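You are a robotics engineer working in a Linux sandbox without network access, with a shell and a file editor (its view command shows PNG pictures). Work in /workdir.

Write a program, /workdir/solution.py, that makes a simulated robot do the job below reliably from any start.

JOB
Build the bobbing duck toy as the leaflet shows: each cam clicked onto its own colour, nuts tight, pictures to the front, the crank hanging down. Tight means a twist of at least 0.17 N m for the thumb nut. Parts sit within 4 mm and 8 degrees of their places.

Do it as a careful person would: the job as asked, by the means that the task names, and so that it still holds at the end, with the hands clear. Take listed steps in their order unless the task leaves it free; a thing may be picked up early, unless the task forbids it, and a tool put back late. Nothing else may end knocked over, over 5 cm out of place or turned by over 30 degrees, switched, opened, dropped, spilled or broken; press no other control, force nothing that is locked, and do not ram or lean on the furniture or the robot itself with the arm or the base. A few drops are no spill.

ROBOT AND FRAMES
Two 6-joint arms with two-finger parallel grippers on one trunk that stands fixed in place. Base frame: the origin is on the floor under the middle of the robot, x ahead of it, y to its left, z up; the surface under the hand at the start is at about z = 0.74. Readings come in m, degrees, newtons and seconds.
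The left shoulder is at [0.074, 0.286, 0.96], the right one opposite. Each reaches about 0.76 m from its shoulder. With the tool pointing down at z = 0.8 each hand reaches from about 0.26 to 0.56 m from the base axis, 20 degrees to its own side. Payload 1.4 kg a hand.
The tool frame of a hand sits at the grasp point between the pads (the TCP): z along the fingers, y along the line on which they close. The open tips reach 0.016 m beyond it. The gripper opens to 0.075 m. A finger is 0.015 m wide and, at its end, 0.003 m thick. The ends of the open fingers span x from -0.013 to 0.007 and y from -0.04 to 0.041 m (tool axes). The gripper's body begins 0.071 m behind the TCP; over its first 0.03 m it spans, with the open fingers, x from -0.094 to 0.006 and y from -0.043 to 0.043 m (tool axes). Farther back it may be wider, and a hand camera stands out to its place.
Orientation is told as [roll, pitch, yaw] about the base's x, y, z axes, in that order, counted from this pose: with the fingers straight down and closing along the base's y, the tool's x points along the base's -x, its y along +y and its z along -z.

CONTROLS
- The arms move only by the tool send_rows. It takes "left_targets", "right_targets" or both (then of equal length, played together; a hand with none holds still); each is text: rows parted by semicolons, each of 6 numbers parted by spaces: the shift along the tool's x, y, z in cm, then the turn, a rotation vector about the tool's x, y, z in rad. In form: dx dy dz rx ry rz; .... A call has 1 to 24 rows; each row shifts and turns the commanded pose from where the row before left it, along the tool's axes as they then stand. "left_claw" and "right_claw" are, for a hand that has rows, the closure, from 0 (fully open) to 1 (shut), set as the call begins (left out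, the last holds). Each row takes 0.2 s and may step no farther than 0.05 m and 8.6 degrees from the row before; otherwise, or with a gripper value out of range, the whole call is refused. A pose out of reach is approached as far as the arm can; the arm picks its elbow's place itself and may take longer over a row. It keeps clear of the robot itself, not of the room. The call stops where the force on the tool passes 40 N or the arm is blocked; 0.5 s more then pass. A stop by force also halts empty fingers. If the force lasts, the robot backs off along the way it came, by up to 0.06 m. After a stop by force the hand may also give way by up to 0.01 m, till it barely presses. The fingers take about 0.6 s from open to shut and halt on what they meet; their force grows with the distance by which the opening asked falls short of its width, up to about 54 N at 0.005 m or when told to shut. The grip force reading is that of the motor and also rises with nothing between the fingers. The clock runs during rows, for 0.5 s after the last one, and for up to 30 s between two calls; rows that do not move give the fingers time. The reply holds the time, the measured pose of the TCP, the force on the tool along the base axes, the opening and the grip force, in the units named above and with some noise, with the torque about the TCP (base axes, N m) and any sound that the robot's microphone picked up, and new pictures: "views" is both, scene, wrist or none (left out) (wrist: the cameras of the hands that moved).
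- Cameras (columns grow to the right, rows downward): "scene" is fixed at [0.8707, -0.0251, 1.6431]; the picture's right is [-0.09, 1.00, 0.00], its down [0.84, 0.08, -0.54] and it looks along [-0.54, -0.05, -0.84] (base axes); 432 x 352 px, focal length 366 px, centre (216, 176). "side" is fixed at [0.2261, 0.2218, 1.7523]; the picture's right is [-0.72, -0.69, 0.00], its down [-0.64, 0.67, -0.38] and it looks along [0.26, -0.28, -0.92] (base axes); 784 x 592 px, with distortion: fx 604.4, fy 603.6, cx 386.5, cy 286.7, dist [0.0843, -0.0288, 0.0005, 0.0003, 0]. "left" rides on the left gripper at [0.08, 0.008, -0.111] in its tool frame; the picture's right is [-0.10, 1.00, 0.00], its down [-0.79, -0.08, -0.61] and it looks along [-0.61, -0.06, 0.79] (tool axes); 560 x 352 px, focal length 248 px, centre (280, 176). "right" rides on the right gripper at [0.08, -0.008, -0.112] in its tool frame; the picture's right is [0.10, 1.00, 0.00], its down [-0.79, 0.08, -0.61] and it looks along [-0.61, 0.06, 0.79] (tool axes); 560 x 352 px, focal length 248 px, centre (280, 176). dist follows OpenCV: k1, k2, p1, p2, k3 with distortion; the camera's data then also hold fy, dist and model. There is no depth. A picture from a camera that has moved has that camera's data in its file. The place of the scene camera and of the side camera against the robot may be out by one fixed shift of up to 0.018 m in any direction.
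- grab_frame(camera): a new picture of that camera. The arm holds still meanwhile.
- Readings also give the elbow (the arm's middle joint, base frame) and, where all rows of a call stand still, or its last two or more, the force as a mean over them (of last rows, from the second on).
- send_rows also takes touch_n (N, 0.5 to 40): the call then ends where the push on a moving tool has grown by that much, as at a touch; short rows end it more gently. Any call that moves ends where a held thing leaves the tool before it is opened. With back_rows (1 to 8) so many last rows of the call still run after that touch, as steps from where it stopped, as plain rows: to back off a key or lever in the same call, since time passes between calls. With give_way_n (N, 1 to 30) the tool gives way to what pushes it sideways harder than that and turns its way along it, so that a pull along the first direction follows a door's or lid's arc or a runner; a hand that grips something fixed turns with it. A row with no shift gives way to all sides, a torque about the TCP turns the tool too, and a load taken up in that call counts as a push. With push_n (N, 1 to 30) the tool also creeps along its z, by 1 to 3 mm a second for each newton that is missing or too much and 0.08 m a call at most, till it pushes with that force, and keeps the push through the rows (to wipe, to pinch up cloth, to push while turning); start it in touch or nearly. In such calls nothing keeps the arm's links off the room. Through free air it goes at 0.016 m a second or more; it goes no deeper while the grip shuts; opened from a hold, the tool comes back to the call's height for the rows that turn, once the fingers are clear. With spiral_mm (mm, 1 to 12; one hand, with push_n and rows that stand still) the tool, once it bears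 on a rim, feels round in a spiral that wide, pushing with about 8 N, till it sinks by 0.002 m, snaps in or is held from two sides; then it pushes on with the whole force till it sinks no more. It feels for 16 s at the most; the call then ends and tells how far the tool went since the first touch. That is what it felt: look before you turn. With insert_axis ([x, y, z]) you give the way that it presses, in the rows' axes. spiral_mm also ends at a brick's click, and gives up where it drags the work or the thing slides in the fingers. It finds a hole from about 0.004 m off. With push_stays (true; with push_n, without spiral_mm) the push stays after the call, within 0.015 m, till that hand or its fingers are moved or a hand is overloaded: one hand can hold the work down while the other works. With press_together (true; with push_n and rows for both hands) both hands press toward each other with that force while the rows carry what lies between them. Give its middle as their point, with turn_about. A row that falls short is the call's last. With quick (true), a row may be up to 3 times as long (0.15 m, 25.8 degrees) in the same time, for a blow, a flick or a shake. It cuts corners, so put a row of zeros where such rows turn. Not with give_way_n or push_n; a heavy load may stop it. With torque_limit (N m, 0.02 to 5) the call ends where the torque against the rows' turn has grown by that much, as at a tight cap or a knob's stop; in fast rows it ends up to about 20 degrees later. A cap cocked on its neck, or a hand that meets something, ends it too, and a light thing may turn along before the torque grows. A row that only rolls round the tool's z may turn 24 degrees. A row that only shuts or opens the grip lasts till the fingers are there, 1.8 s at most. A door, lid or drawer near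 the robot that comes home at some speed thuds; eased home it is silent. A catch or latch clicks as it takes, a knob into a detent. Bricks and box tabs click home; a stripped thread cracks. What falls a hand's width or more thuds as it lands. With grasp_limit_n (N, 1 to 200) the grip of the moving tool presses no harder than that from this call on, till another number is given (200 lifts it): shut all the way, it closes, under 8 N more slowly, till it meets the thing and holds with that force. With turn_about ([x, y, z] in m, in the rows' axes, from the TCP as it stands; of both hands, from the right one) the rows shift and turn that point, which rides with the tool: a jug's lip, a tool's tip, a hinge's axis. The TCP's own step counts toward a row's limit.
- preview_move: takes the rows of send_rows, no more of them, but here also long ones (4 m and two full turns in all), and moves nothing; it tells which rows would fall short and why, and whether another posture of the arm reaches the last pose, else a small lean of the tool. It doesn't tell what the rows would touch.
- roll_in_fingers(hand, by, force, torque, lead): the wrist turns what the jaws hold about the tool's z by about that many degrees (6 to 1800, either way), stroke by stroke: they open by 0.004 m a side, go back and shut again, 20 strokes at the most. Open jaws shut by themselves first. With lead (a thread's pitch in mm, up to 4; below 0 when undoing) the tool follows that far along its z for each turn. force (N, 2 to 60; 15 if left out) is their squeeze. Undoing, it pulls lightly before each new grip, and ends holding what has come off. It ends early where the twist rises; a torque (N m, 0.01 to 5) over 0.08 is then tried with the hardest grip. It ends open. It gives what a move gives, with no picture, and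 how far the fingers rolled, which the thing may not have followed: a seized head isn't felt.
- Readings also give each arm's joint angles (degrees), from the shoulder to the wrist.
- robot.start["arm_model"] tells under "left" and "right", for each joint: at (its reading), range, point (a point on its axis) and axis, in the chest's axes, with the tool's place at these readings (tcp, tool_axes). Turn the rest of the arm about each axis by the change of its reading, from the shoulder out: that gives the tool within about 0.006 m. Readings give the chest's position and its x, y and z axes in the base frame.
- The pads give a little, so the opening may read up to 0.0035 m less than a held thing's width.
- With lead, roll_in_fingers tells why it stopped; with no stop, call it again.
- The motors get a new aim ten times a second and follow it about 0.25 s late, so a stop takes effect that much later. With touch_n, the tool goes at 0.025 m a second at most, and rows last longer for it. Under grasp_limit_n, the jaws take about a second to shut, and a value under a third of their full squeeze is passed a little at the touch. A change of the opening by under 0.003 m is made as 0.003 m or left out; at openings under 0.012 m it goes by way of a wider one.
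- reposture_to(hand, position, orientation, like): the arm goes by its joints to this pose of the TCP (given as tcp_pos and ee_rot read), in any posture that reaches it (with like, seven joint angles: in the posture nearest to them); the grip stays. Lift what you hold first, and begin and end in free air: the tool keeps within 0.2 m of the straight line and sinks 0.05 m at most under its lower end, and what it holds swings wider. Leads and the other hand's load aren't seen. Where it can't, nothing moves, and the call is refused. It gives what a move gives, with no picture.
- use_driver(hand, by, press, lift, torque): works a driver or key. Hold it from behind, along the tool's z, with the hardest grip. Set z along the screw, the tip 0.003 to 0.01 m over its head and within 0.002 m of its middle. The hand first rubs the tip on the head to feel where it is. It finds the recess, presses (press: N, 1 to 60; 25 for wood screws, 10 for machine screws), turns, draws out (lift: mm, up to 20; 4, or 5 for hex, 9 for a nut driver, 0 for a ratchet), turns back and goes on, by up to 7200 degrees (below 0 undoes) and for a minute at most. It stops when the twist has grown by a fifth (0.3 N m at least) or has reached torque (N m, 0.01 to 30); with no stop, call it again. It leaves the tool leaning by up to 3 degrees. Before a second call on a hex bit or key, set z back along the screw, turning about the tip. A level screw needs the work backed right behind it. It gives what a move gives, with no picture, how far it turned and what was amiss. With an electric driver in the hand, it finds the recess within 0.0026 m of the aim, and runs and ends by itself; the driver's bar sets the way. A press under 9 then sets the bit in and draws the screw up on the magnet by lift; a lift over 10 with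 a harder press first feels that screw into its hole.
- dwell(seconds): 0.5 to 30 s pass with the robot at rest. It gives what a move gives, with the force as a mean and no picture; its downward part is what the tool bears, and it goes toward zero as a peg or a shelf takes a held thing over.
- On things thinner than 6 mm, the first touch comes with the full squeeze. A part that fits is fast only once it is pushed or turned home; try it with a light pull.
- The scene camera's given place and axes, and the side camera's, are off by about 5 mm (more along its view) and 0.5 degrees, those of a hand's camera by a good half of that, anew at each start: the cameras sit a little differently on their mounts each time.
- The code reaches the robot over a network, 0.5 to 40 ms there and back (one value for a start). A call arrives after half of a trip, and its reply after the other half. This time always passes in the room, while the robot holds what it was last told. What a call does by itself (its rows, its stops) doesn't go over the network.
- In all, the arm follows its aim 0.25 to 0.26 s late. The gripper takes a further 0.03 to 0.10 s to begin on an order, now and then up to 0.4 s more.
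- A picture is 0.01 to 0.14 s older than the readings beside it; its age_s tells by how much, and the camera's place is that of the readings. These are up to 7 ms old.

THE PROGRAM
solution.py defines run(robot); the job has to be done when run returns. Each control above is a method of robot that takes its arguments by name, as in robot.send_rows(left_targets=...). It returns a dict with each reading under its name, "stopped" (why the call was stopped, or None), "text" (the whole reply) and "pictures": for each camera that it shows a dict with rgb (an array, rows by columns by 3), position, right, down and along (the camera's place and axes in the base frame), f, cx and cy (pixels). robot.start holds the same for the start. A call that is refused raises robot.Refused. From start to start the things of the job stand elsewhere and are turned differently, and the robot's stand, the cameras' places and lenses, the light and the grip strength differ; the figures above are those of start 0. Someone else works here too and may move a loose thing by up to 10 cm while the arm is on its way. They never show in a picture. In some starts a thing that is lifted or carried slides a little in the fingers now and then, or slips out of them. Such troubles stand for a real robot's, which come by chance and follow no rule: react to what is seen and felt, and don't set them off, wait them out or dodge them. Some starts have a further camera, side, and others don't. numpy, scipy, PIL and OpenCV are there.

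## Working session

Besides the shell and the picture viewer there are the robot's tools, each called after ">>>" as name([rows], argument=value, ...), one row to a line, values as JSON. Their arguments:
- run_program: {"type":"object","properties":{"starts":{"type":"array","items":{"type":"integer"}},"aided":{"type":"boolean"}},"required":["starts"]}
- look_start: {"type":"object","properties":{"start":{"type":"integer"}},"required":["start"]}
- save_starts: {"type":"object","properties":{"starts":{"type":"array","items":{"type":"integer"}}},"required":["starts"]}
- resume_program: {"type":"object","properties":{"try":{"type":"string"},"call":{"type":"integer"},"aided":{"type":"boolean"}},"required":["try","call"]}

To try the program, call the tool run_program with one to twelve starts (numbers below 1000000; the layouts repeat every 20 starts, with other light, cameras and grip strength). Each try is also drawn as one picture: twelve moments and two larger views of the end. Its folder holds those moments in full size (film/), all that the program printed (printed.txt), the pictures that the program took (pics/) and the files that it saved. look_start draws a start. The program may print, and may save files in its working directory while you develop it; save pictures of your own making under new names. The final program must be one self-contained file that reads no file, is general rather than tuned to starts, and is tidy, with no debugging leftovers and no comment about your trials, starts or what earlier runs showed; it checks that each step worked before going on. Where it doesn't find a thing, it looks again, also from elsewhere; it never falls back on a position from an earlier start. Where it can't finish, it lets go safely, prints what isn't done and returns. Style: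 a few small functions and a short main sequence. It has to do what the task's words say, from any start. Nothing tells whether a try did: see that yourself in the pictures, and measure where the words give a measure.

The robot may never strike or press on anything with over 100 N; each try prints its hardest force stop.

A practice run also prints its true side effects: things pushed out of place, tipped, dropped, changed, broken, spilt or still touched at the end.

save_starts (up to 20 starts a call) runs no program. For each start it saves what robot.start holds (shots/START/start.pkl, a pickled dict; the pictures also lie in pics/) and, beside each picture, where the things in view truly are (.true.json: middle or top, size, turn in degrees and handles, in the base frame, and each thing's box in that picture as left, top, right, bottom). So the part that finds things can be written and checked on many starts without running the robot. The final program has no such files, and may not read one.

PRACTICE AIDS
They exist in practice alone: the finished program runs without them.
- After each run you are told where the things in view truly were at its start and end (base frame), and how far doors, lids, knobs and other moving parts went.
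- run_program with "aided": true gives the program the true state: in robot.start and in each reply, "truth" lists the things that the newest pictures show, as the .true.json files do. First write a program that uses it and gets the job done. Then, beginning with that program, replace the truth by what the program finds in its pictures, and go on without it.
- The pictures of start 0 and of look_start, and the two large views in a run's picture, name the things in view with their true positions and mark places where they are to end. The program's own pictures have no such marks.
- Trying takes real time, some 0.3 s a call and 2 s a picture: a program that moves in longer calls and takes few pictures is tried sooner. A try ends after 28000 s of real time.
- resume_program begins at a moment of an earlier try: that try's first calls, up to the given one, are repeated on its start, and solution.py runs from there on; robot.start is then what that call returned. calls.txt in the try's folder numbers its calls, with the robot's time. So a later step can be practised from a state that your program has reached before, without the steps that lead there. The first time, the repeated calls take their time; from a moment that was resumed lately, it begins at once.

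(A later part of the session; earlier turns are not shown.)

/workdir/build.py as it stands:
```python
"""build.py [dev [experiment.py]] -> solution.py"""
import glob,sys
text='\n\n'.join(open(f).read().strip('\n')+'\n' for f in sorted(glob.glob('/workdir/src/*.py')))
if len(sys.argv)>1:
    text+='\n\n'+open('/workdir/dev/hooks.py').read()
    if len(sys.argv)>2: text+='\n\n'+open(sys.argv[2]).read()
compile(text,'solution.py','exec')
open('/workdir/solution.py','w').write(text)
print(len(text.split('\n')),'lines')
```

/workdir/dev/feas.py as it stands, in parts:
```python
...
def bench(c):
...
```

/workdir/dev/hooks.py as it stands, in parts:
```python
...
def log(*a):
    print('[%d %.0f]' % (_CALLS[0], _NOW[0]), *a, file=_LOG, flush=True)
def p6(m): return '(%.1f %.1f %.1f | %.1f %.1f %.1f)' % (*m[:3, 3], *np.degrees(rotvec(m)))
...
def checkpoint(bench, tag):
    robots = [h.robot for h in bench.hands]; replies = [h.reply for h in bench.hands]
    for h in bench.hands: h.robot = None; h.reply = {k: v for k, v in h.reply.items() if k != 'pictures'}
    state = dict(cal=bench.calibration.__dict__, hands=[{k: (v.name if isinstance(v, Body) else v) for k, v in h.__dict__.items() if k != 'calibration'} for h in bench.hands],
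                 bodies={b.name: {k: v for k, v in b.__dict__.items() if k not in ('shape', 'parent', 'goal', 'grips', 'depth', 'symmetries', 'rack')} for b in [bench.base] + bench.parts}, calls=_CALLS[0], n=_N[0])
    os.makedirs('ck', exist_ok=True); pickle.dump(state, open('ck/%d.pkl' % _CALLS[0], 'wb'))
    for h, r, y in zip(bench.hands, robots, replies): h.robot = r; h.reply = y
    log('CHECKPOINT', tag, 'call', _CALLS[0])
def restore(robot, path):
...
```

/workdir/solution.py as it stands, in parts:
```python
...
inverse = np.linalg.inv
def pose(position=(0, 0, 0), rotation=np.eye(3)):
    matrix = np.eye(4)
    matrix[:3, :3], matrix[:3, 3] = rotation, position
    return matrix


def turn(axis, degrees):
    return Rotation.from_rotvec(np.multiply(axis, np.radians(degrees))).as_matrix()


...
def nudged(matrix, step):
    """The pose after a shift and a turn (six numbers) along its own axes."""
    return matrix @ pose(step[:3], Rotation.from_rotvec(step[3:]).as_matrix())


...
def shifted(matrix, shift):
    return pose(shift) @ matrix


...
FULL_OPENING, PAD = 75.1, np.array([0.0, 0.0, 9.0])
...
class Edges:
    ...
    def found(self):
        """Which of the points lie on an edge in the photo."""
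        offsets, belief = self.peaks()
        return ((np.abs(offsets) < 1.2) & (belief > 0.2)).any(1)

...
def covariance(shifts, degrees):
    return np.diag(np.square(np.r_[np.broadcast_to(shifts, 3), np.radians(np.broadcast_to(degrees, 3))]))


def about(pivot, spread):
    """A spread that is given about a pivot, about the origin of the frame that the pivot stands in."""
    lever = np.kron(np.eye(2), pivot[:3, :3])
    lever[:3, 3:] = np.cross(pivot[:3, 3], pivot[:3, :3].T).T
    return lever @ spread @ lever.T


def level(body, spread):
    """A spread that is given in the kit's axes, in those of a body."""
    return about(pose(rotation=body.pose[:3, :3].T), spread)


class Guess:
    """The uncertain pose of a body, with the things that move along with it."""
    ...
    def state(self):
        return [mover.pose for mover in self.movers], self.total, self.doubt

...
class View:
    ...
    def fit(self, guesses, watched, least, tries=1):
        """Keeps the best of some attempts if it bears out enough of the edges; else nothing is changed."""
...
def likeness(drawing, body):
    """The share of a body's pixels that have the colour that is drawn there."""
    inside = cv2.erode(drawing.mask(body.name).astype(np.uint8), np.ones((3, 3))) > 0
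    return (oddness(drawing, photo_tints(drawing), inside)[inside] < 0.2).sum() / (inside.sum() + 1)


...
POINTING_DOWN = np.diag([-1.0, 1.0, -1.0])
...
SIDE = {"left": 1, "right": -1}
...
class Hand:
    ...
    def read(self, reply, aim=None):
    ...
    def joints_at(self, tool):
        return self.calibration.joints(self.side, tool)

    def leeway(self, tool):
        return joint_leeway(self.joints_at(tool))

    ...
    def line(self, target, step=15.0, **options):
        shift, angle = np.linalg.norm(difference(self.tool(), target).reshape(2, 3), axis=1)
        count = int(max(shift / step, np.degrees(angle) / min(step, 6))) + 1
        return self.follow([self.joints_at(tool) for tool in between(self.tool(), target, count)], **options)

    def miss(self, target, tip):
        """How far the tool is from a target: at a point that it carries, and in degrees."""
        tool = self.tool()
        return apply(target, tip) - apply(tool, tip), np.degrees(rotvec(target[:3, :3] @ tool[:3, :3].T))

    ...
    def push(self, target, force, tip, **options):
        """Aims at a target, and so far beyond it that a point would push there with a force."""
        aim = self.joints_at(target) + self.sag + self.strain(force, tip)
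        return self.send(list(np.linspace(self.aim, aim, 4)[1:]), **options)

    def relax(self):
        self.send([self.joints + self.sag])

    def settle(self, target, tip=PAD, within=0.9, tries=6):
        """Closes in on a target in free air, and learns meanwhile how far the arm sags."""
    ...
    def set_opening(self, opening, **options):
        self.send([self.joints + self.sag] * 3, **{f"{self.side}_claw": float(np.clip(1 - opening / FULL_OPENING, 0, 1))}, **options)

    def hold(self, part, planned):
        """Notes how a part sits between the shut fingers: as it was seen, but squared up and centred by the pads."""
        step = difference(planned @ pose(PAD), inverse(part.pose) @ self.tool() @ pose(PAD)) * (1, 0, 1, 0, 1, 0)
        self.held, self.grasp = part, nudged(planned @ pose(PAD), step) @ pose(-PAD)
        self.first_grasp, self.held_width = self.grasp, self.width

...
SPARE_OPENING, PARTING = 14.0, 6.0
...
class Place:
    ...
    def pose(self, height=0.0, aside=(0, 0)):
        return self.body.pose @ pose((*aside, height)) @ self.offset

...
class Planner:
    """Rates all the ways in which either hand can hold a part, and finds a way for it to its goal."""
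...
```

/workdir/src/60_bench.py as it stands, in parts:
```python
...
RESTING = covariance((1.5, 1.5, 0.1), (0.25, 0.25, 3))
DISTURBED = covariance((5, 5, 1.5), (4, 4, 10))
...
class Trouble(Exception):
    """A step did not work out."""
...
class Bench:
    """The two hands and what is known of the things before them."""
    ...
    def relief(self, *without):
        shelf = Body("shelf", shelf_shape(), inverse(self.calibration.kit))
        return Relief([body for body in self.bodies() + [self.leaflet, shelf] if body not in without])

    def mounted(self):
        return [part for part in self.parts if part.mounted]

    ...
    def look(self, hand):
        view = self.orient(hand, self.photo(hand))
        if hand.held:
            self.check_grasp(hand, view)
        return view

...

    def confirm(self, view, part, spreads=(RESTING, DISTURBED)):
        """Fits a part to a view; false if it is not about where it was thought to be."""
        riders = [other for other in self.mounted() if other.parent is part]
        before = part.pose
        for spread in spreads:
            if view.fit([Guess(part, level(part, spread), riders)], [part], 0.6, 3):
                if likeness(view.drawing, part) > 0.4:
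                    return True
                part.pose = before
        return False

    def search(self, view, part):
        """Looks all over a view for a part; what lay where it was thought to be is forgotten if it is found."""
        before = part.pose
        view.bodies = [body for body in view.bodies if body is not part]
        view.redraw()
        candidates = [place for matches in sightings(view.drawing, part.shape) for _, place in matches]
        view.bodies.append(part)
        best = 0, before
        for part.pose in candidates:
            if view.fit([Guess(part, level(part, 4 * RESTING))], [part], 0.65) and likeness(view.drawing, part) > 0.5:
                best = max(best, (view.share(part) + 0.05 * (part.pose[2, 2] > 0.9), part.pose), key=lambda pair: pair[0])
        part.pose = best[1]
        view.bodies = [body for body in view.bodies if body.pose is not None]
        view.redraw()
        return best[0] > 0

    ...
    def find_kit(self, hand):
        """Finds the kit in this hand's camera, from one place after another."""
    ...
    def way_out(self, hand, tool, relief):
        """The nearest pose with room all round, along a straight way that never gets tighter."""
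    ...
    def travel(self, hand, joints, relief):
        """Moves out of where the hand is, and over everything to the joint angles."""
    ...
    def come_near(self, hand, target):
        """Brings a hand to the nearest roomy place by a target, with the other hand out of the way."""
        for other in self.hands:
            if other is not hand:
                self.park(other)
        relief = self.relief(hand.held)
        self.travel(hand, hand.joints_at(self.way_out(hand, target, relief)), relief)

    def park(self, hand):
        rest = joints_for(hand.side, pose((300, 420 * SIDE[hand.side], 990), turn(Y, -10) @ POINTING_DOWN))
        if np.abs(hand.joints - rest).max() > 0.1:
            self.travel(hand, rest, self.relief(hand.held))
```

```bash
cd /workdir; python3 - <<'E'
s=open('src/60_bench.py').read()
s=s.replace('''        """Brings a hand to the nearest roomy place by a target, with the other hand out of the way."""''','''        """Brings a hand to the nearest roomy place by a target, and tells where that lies from the target."""''')
s=s.replace('''        self.travel(hand, hand.joints_at(self.way_out(hand, target, relief)), relief)
''','''        roomy = self.way_out(hand, target, relief)
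        self.travel(hand, hand.joints_at(roomy), relief)
        return (roomy - target)[:3, 3]
''')
i=s.index('    def confirm('); j=s.index('    def search(')
s=s[:i]+'''    def confirm(self, view, part, *spreads):
        """Fits a part to a view; false if it is not about where it was thought to be."""
        riders = [other for other in self.mounted() if other.parent is part]
        for spread in spreads or (level(part, RESTING), level(part, DISTURBED)):
            guess = Guess(part, spread, riders)
            before = guess.state()
            if view.fit([guess], [part], 0.6, 3) and likeness(view.drawing, part) > 0.4:
                return True
            guess.restore(before)
        return False

'''+s[j:]
open('src/60_bench.py','w').write(s)
E
cat > src/70_handling.py <<'E'
# ------------------------------------------------------------------ handling

HOVER, HOME = 3.0, 1.8
PECKS = [(0, 0), (0, 0)] + [tuple(turn(Z, angle)[:2, 0] * radius) for radius, angles in (
    (1.0, (90, 270, 0, 180)), (0, (0,)), (1.7, (45, 225, 135, 315)), (2.4, (90, 270, 0, 180))) for angle in angles]
SLACK = {"shaft": covariance((0.4, 0.8, 0.1), (0.05, 5, 0.2)), "deck": covariance((0.5, 0.5, 0.1), (0.05, 0.2, 0.3)),
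         "rod": about(pose(28 * Z), covariance((0.3, 0.3, 0.3), (2, 2, 3)))}
PUSHES = {"cam": (10, 20, 30), "nut": (4,), "deck": (4, 8), "shaft": (4, 8), "rod": (4, 8)}


def approach(bench, hand, target, watch, gap):
    """Comes to within a gap of a target, which may shift with each look."""
    way = bench.come_near(hand, target())
    length = np.linalg.norm(way)
    watch(bench.look(hand))
    if np.linalg.norm(hand.miss(shifted(target(), way), PAD)[0][:2]) > 2.5:
        hand.line(shifted(target(), way))
    for left in [length / 2] * int(length > 50) + [min(gap, length)]:
        hand.line(shifted(target(), way * left / max(length, 1)), 8)
        watch(bench.look(hand))


def take(bench, part, plan):
    hand = plan.hand

    def watch(view):
        if not bench.confirm(view, part):
            if not bench.search(view, part):
                part.pose = None
            raise Trouble(f"the {part.name} is not where it was")

    hand.set_opening(plan.width + SPARE_OPENING)
    approach(bench, hand, lambda: part.pose @ plan.approach, watch, 5)
    hand.line(part.pose @ plan.approach, 3)
    hand.settle(part.pose @ plan.approach, within=1.1, tries=3)
    hand.set_opening(0)
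    if not max(plan.width - 4.5, 0.3) < hand.width < plan.width + 2:
        hand.set_opening(plan.width + SPARE_OPENING)
        raise Trouble(f"the {part.name} was missed")
    hand.hold(part, plan.grasp)
    part.mounted = False
    hand.line(shifted(hand.tool(), 22 * Z), 5)


def press(hand, place, force, rocking=(0, 0, 0)):
    """Pushes the held part on its way into a place, and tells how far it still has to go."""
    part, tip = hand.held, inverse(hand.grasp)[:3, 3]
    way = -place.body.pose[:3, 2]
    target = shifted(nudged(part.pose, np.r_[0, 0, 0, np.radians(rocking)]), way * np.clip(place.height(part), 0, 8))
    hand.push(target @ hand.grasp, force * way, tip)
    return place.height(part)


def slide_in(hand, place, aside):
    """Lowers the held part from over its place, and pushes it home if it has entered."""
    part = hand.held
    height, before = place.height(part), np.inf
    while height > HOME and before - height > 4:
        hand.line(place.pose(max(height - 12, -4), aside) @ hand.grasp, 3)
        height, before = place.height(part), height
    if height > HOME:
        height = press(hand, place, 3)
    if height > max(place.depth - (8 if part.kind == "shaft" else 2.5), HOME):
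        return False
    for force in PUSHES.get(part.kind, (8, 15, 22)):
        for rocking in ((0, 0, 0), (1.5, 0, 0), (-1.5, 0, 0), (0, 1.5, 0), (0, -1.5, 0)):
            if press(hand, place, force, rocking) < HOME:
                return True
    return False


def put(bench, hand, place):
    """Brings the held part to a place and into it, feeling round for the way in."""
    def watch(view):
        if isinstance(place.body, Part):
            bench.confirm(view, place.body, SLACK[place.body.kind])

    def over(aside=(0, 0)):
        return place.pose(place.depth + HOVER, aside) @ hand.grasp

    approach(bench, hand, over, watch, 1)
    for aside in PECKS:
        hand.settle(over(aside), inverse(hand.grasp)[:3, 3])
        if slide_in(hand, place, aside):
            return
        hand.line(shifted(over(aside), Z), 4)
        watch(bench.look(hand))
    raise Trouble(f"the {hand.held.name} does not go in")


def let_go(bench, hand, width):
    """Opens the fingers, draws back, and returns a view of the part."""
    hand.relax()
    hand.held = None
    hand.set_opening(width + PARTING)
    hand.line(bench.way_out(hand, hand.tool(), bench.relief()), 6)
    return bench.look(hand)


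def survey(bench, hand, wanted):
    """Looks over a hand's side of the mat, from one place after another, until the wanted parts are found."""
    for x, y in ((-60, 270), (20, 270), (-70, 150), (-20, 350), (40, 120), (-60, 20), (50, 0)):
        if all(part.pose is not None for part in wanted):
            return
        tool = pose((x, y * SIDE[hand.side], 135), turn(Y, -5) @ POINTING_DOWN)
        if hand.leeway(tool) > 0:
            bench.come_near(hand, tool)
            view = bench.look(hand)
            for part in sorted(wanted, key=lambda part: part.kind == "nut"):
                if part.pose is None:
                    bench.search(view, part)
E
cat >> dev/hooks.py <<'E'
def _where(hand, place):
    P = inverse(place.pose()) @ hand.held.pose; return p6(P)
def _wrap(name, before=None, after=None):
    f = globals()[name]
    def g(*a, **k):
        if before: log(name, before(*a, **k))
        r = f(*a, **k)
        if after: log(name, '->', after(r, *a, **k))
        return r
    globals()[name] = g
_wrap('take', lambda b, p, pl: '%s %s w%.0f lean %.0f leeway %.0f' % (p.name, pl.hand.side, pl.width, np.degrees(np.arccos(-(p.pose @ pl.approach)[2, 2].clip(-1, 1))), pl.hand.leeway(p.pose @ pl.approach)),
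      lambda r, b, p, pl: 'width %.1f/%.1f grasp off %s' % (pl.hand.held_width, pl.hand.width, p6(inverse(pl.grasp) @ pl.hand.grasp)))
_wrap('slide_in', lambda h, pl, aside: '%s from %s' % (np.round(aside, 1), _where(h, pl)), lambda r, h, pl, aside: '%s %s' % (r, _where(h, pl)))
_press = press
def press(hand, place, force, *a):
    before = _where(hand, place); r = _press(hand, place, force, *a); log('   press', force, a, before, '->', _where(hand, place), hand.reply[hand.side + '_ft_force']); return r
E
cat > exp/e9.py <<'E'
def do(b,p):
    plan=Planner(b,p).plan(); take(b,p,plan); checkpoint(b,'held '+p.name)
    put(b,plan.hand,plan.place); v=let_go(b,plan.hand,plan.width); p.mounted=True
    b.confirm(v,p,SLACK.get(p.kind,covariance((.5,.5,1),(2,2,1)))); log('DONE',p.name,p6(inverse(plan.place.pose())@p.pose)); checkpoint(b,'done '+p.name)
def experiment(robot):
    b=Bench(robot); L,R=b.hands
    b.park(L); b.find_kit(R); survey(b,R,b.parts); b.park(R); b.find_kit(L); checkpoint(b,'surveyed')
    for p in b.parts[:4]: do(b,p)
E
python3 build.py dev exp/e9.py; python3 -c "import runpy; runpy.run_path('solution.py')"
```

```text
1725 lines
```

>>> run_program(starts=[0])

```text
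start 0: the program ran to its end; ended at 228 s after 133 calls; force stops 0; side effects: none; picture: runs/025_start0/film.png
truly, at the start (base frame, m): side cheek middle [0.534, 0.26, 0.792], turned -90.0 degrees; side cheek middle [0.534, 0.16, 0.792], turned -90.0 degrees; crankshaft middle [0.529, -0.061, 0.778], turned -90.0 degrees; pond deck middle [0.274, -0.06, 0.757], turned -90.0 degrees; push rod middle [0.534, -0.27, 0.789], turned -90.0 degrees; rod duck middle [0.374, -0.259, 0.765], turned -90.0 degrees; push rod middle [0.534, -0.33, 0.789], turned -90.0 degrees; rod duck middle [0.368, -0.314, 0.765], turned 160.0 degrees; push rod middle [0.534, -0.39, 0.789], turned -90.0 degrees; rod duck middle [0.374, -0.403, 0.765], turned -90.0 degrees; teal wave crest middle [0.399, 0.23, 0.767], turned -90.0 degrees; blue wave crest middle [0.464, 0.23, 0.772], turned -90.0 degrees; bulrush middle [0.329, 0.275, 0.793], turned -90.0 degrees; bulrush middle [0.329, 0.145, 0.793], turned -90.0 degrees; card frog middle [0.329, 0.21, 0.774], turned -90.0 degrees; red cam middle [0.459, -0.395, 0.765], turned -90.0 degrees
truly, at the end (base frame, m): side cheek middle [0.409, 0.04, 0.795], turned 180.0 degrees; side cheek middle [0.408, -0.16, 0.795], turned 180.0 degrees; crankshaft middle [0.409, -0.075, 0.792], turned -90.0 degrees; pond deck middle [0.274, -0.06, 0.757], turned -90.0 degrees; push rod middle [0.534, -0.27, 0.789], turned -90.0 degrees; rod duck middle [0.374, -0.259, 0.765], turned -90.0 degrees; push rod middle [0.534, -0.33, 0.789], turned -90.0 degrees; rod duck middle [0.368, -0.314, 0.765], turned 160.0 degrees; push rod middle [0.534, -0.39, 0.789], turned -90.0 degrees; rod duck middle [0.374, -0.403, 0.765],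 turned -90.0 degrees; teal wave crest middle [0.399, 0.23, 0.767], turned -90.0 degrees; blue wave crest middle [0.464, 0.23, 0.772], turned -90.0 degrees; bulrush middle [0.329, 0.275, 0.793], turned -90.0 degrees; bulrush middle [0.329, 0.145, 0.793], turned -90.0 degrees; card frog middle [0.329, 0.21, 0.774], turned -90.0 degrees; red cam middle [0.41, -0.007, 0.816], turned -87.0 degrees
```

```bash
cd /workdir; cat runs/025*/log.txt | cut -c1-190
```

```text
[5 9] LOOK 1 r (18.0 -23.3 -0.8 | 2.1 0.8 3.4) 0.87/879 0.98/303 0.99/348  
[7 14] LOOK 2 r (0.1 -2.1 0.2 | 0.6 -0.2 -0.0) 0.90/694 0.99/108 0.98/289  
[7 14]    search red cam none 0.1s
[7 14]    search green cam (50.0 -205.2 12.3 | 0.0 0.0 0.1) 0.5s
[7 14]    search blue cam (50.1 -270.2 20.5 | 0.0 0.0 0.3) 0.5s
[7 14]    search red cam's duck (-43.3 -253.4 0.0 | 0.3 -0.0 -110.0) 1.7s
[7 14]    search green cam's duck (-35.5 -344.9 1.0 | -0.2 -0.1 -0.3) 1.1s
[7 14]    search blue cam's duck (-35.4 -201.6 1.0 | 0.2 -0.1 0.7) 0.6s
[7 14]    search left nut none 0.4s
[7 14]    search right nut none 0.4s
[9 22] LOOK 3 r (-0.1 0.5 0.0 | -0.0 -0.0 0.1) 0.94/595 0.99/107 0.99/228  
[9 22]    search red cam (49.9 -335.2 8.4 | -0.1 -0.0 -0.1) 0.6s
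[9 22]    search left nut none 0.3s
[9 22]    search right nut none 0.3s
[11 28] LOOK 4 r (0.6 -1.5 -0.5 | -0.4 -0.0 -0.0) 0.96/741 0.99/165 0.94/453  
[11 28]    search left nut none 0.2s
[11 28]    search right nut none 0.2s
[13 32] LOOK 5 r (0.4 1.7 0.1 | 0.5 -0.2 -0.1) 0.96/597 0.99/79 1.00/146  
[13 32]    search left nut none 0.6s
[13 32]    search right nut none 0.6s
[15 38] LOOK 6 r (-0.2 -0.9 -0.8 | -0.6 -0.0 0.1) 0.95/659 0.98/191 0.98/271  
[15 38]    search left nut none 0.6s
[15 38]    search right nut none 0.6s
[17 43] LOOK 7 r (0.3 -0.6 -1.0 | -0.3 0.0 0.0) 0.97/735 0.99/367 0.99/417  
[17 43]    search left nut none 0.5s
[17 43]    search right nut none 0.5s
[19 48] LOOK 8 r (0.2 -0.1 0.0 | -0.1 0.0 -0.1) 0.96/566 0.99/315 0.97/233  
[19 48]    search left nut none 0.6s
[19 48]    search right nut none 0.6s
[22 60] LOOK 9 l (-1.8 -1.4 0.0 | -0.6 -1.1 1.6) 0.96/447 0.99/409 0.99/372  
[22 60] CHECKPOINT surveyed call 22
[22 60] take right cheek left w58 lean 40 leeway 21
[25 66] LOOK 10 l (-0.7 2.2 -1.7 | 0.3 0.0 -0.1) 0.94/127 0.98/128 0.00/0  
[25 66]    fit right cheek ok 0.87/217 (-0.1 0.1 0.0 | 0.0 0.0 -0.2) s0
[27 69] LOOK 11 l (0.6 0.1 0.0 | -0.0 -0.0 -0.1) 0.96/231 0.95/279 0.00/0  
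[27 69]    fit right cheek ok 0.94/214 (-0.1 -0.1 0.0 | -0.0 0.0 0.0) s0
[30 73] take -> width 57.1/57.1 grasp off (0.3 0.0 -0.4 | 0.0 -0.1 0.0)
[30 73] CHECKPOINT held right cheek call 30
[33 81] LOOK 12 l (-1.3 1.8 -4.3 | 0.9 0.1 0.2) 0.99/291 0.96/102 0.97/200  
[33 81]    fit right cheek ok 0.91/211 (0.4 0.7 0.2 | 0.6 -0.2 -0.1) s2
[36 84] LOOK 13 l (-0.2 -0.1 -0.2 | 0.1 -0.1 -0.1) 0.96/281 0.98/108 0.96/196  
[36 84]    fit right cheek ok 0.93/173 (0.3 0.1 0.2 | 0.1 -0.2 0.0) s1
[41 88] slide_in [0 0] from (0.1 0.2 14.8 | 0.0 0.1 0.1)
[44 92]    press 8 ((0, 0, 0),) (0.7 0.1 -0.6 | -0.3 -0.3 -0.2) -> (1.7 0.0 -0.4 | -0.2 -0.5 -0.0) [0.1, 0.0, 6.2]
[44 92] slide_in -> True (1.7 0.0 -0.4 | -0.2 -0.5 -0.0)
[48 98] LOOK 14 l (-0.0 0.1 -0.0 | 0.0 0.0 0.0) 0.99/315 0.97/98 0.96/143  
[48 98]    fit right cheek ok 0.94/198 (-0.1 -0.1 0.6 | -0.0 0.3 0.1) s1
[48 98] DONE right cheek (0.5 0.1 0.0 | -0.2 0.1 0.1)
[48 98] CHECKPOINT done right cheek call 48
[48 98] take left cheek left w58 lean 20 leeway 14
[51 106] LOOK 15 l (1.9 -0.9 3.7 | -0.6 -0.6 0.3) 0.97/197 0.99/217 0.00/0  
[51 106]    fit left cheek ok 0.80/174 (0.1 -0.4 0.0 | 0.1 0.0 -0.1) s1
[54 110] LOOK 16 l (0.3 0.2 0.1 | -0.1 -0.1 0.0) 0.97/257 1.00/231 0.00/0  
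[54 110]    fit left cheek ok 0.87/198 (-0.1 0.1 0.0 | -0.0 0.0 -0.1) s1
[60 117] take -> width 57.1/57.1 grasp off (-0.8 0.0 -1.4 | 0.0 -0.1 0.0)
[60 117] CHECKPOINT held left cheek call 60
[62 122] LOOK 17 l (-0.8 0.1 -1.5 | 0.5 -0.0 -0.2) 0.99/406 0.94/66 0.99/219  
[62 122]    fit left cheek ok 0.89/191 (0.7 0.8 0.7 | 1.1 -0.4 0.1) s4
[64 124] LOOK 18 l (0.4 0.7 -0.3 | 0.1 -0.0 0.1) 0.99/415 0.93/76 0.98/227  
[64 124]    fit left cheek ok 0.89/189 (0.6 -0.8 0.9 | -0.3 -0.3 -0.0) s4
[65 125] slide_in [0 0] from (-0.1 0.4 16.9 | -0.1 -0.0 -0.0)
[68 130]    press 8 ((0, 0, 0),) (0.3 0.0 -1.2 | 0.0 0.1 -0.0) -> (0.4 0.0 -1.1 | 0.0 0.0 -0.1) [-2.1, 1.1, 6.7]
[68 130] slide_in -> True (0.4 0.0 -1.1 | 0.0 0.0 -0.1)
[72 135] LOOK 19 l (0.3 0.2 -0.1 | 0.0 -0.0 0.1) 0.99/328 0.94/70 0.99/296  
[72 135]    fit left cheek ok 0.92/137 (0.4 0.2 0.3 | -0.1 0.2 -0.2) s1
[72 135] DONE left cheek (0.3 -0.5 -0.4 | -0.1 0.3 -0.2)
[72 135] CHECKPOINT done left cheek call 72
[72 135] take crank shaft right w14 lean 30 leeway 8
[77 149] LOOK 20 r (-0.5 0.0 0.8 | -0.3 -0.1 0.0) 0.95/250 1.00/53 0.99/315 base(0.3 -0.5 0.0 | 0.0 0.0 0.1) 
[77 149]    fit crank shaft ok 0.90/117 (0.1 0.3 0.0 | -0.0 0.0 0.0) s0
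[79 152] LOOK 21 r (0.0 0.6 0.5 | 0.0 -0.0 0.0) 0.94/247 0.98/112 0.99/306  
[79 152]    fit crank shaft ok 0.94/198 (0.0 -0.3 0.1 | -0.1 -0.0 -0.1) s1
[82 156] take -> width 12.8/12.8 grasp off (-0.3 0.0 -0.5 | 0.0 0.2 0.0)
[82 156] CHECKPOINT held crank shaft call 82
[84 160] LOOK 22 r (-0.2 0.1 0.2 | -0.1 -0.1 0.0) 1.00/283 0.98/109 0.94/196  
[84 160]    fit crank shaft ok 0.90/196 (0.1 0.0 0.6 | 0.1 -0.0 0.2) s2
[87 163] LOOK 23 r (0.5 -0.5 0.3 | -0.1 -0.1 -0.1) 0.99/329 0.96/107 0.97/202  
[87 163]    fit crank shaft ok 0.90/196 (0.1 -0.0 0.5 | 0.0 -0.0 0.2) s2
[88 164] slide_in [0 0] from (0.5 -0.2 41.9 | -0.1 -0.1 0.1)
[93 172]    press 4 ((0, 0, 0),) (-0.7 -0.8 -0.4 | -0.1 0.0 -0.1) -> (-0.3 -0.8 -0.6 | -0.2 -0.0 -0.1) [-2.4, -0.5, 4.4]
[93 172] slide_in -> True (-0.3 -0.8 -0.6 | -0.2 -0.0 -0.1)
[97 177] LOOK 24 r (-0.5 0.0 -0.3 | -0.0 0.1 0.0) 0.99/331 0.92/97 0.99/165  
[97 177]    fit crank shaft ok 0.84/124 (-0.7 0.2 0.0 | 0.0 -0.4 -0.1) s2
[97 177] DONE crank shaft (-0.8 -0.0 -0.3 | -0.1 -0.5 -0.1)
[97 177] CHECKPOINT done crank shaft call 97
[97 177] take red cam right w36 lean 20 leeway 8
[100 184] LOOK 25 r (2.6 1.1 0.6 | 0.7 -0.8 -0.2) 0.86/796 0.85/122 1.00/35  
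[100 184]    fit red cam ok 0.92/67 (0.1 0.3 0.0 | -0.0 -0.0 0.6) s0
[103 188] LOOK 26 r (0.3 -0.1 -0.0 | 0.1 -0.1 -0.0) 0.84/730 0.95/92 0.86/37  
[103 188]    fit red cam ok 0.91/86 (-0.1 0.2 0.0 | -0.0 0.0 0.3) s0
[107 193] take -> width 34.8/34.8 grasp off (-0.2 0.0 -0.4 | 0.0 -0.0 0.0)
[107 193] CHECKPOINT held red cam call 107
[109 198] LOOK 27 r (-1.7 -2.9 -2.5 | -1.2 0.0 0.0) 0.99/393 0.98/122 0.99/186 base(0.3 0.6 0.0 | 0.0 0.0 -0.0) 
[109 198]    fit red cam ok 0.89/66 (0.1 0.0 0.3 | -0.2 0.0 0.0) s1
[109 198]    fit crank shaft ok 0.89/133 (-0.2 -0.5 -0.0 | 0.0 1.0 0.0) s1
[112 202] LOOK 28 r (0.0 -0.0 0.1 | -0.1 -0.0 -0.0) 1.00/404 0.96/112 0.99/205  
[112 202]    fit red cam ok 0.87/64 (0.1 0.0 0.2 | -0.2 -0.0 0.0) s1
[112 202]    fit crank shaft ok 0.90/116 (-0.1 -0.0 0.0 | 0.0 0.8 0.0) s0
[115 204] slide_in [0 0] from (-0.5 -0.3 18.5 | -0.0 -0.0 0.0)
[118 209]    press 3 () (0.1 0.8 10.7 | 0.0 -0.1 -0.1) -> (0.3 1.1 10.5 | 0.0 -0.1 -0.1) [-4.0, -3.6, 4.4]
[119 210]    press 10 ((0, 0, 0),) (0.3 1.1 10.5 | 0.0 -0.1 -0.1) -> (0.5 1.2 10.5 | 0.1 -0.2 -0.2) [-3.3, -2.1, 13.1]
[120 211]    press 10 ((1.5, 0, 0),) (0.5 1.2 10.5 | 0.1 -0.2 -0.2) -> (0.3 1.6 10.5 | 1.0 -0.5 -0.2) [1.7, 0.8, 14.0]
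[121 212]    press 10 ((-1.5, 0, 0),) (0.3 1.6 10.5 | 1.0 -0.5 -0.2) -> (0.4 2.0 10.3 | 0.4 -0.3 -0.1) [-1.8, -2.4, 12.0]
[122 214]    press 10 ((0, 1.5, 0),) (0.4 2.0 10.3 | 0.4 -0.3 -0.1) -> (0.9 1.9 10.5 | 0.3 0.2 -0.2) [-2.9, -1.6, 12.9]
[123 215]    press 10 ((0, -1.5, 0),) (0.9 1.9 10.5 | 0.3 0.2 -0.2) -> (0.5 2.3 10.4 | 0.8 -0.7 -0.3) [1.7, -0.2, 13.8]
[124 216]    press 20 ((0, 0, 0),) (0.5 2.3 10.4 | 0.8 -0.7 -0.3) -> (0.2 2.1 10.2 | 0.7 -0.7 -0.3) [-0.9, 0.3, 21.9]
[125 217]    press 20 ((1.5, 0, 0),) (0.2 2.1 10.2 | 0.7 -0.7 -0.3) -> (0.4 6.8 3.7 | 2.6 -0.8 0.1) [1.0, 1.5, 21.4]
[126 218]    press 20 ((-1.5, 0, 0),) (0.4 6.8 3.7 | 2.6 -0.8 0.1) -> (-0.1 8.4 3.9 | 1.9 -0.4 0.3) [-1.5, -1.6, 21.7]
[127 219]    press 20 ((0, 1.5, 0),) (-0.1 8.4 3.9 | 1.9 -0.4 0.3) -> (0.4 8.2 3.6 | 1.4 0.4 0.4) [-1.4, -0.3, 21.7]
[128 220]    press 20 ((0, -1.5, 0),) (0.4 8.2 3.6 | 1.4 0.4 0.4) -> (-0.2 8.3 3.1 | 1.5 -0.5 0.6) [0.5, 0.8, 21.6]
[129 222]    press 30 ((0, 0, 0),) (-0.2 8.3 3.1 | 1.5 -0.5 0.6) -> (-2.7 6.3 -3.5 | 0.8 0.2 1.1) [1.0, 0.1, 27.2]
[129 222] slide_in -> True (-2.7 6.3 -3.5 | 0.8 0.2 1.1)
[133 228] LOOK 29 r (0.7 -1.1 -0.3 | -0.1 0.0 -0.2) 0.99/335 0.98/170 0.96/166  
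[133 228]    fit red cam NO 0.33/55 (0.0 0.0 0.0 | 0.0 0.0 0.0) s0
[133 228] DONE red cam (-0.0 8.8 2.3 | 1.6 -0.4 1.1)
[133 228] CHECKPOINT done red cam call 133
[133 228] END real 248 cpu 27
```

```bash
cd /workdir; ls; ls src dev exp; wc -l src/*; cat build.py
```

```text
build.py
dev
exp
pics
runs
shots
solution.py
src
start0
tmp
dev:
__pycache__
ba.py
ba2.py
basic.py
cal1.pkl
calib0.py
calib1.py
face.py
feas.py
fing.py
fing2.pkl
fing2.py
fing3.py
hooks.py
kin.py
lib.py
lk.py
parts1.pkl
parts1.py
t.py
t1.py
t2.py
t3.py
t4.py
t5.py
t6.py
t7.py
u.py
view.py

exp:
e1.py
e2.py
e3.py
e4.py
e5.py
e6.py
e7.py
e8.py
e9.py

src:
00_head.py
10_geometry.py
20_model.py
30_vision.py
31_edges.py
32_fit.py
35_search.py
40_kinematics.py
45_hand.py
50_planning.py
60_bench.py
65_plans.py
70_handling.py
   16 src/00_head.py
  128 src/10_geometry.py
  184 src/20_model.py
  102 src/30_vision.py
  105 src/31_edges.py
  149 src/32_fit.py
  128 src/35_search.py
  104 src/40_kinematics.py
  189 src/45_hand.py
   48 src/50_planning.py
  212 src/60_bench.py
  108 src/65_plans.py
  111 src/70_handling.py
 1584 total
"""build.py [dev [experiment.py]] -> solution.py"""
import glob,sys
text='\n\n'.join(open(f).read().strip('\n')+'\n' for f in sorted(glob.glob('/workdir/src/*.py')))
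if len(sys.argv)>1:
    text+='\n\n'+open('/workdir/dev/hooks.py').read()
    if len(sys.argv)>2: text+='\n\n'+open(sys.argv[2]).read()
compile(text,'solution.py','exec')
open('/workdir/solution.py','w').write(text)
print(len(text.split('\n')),'lines')
```

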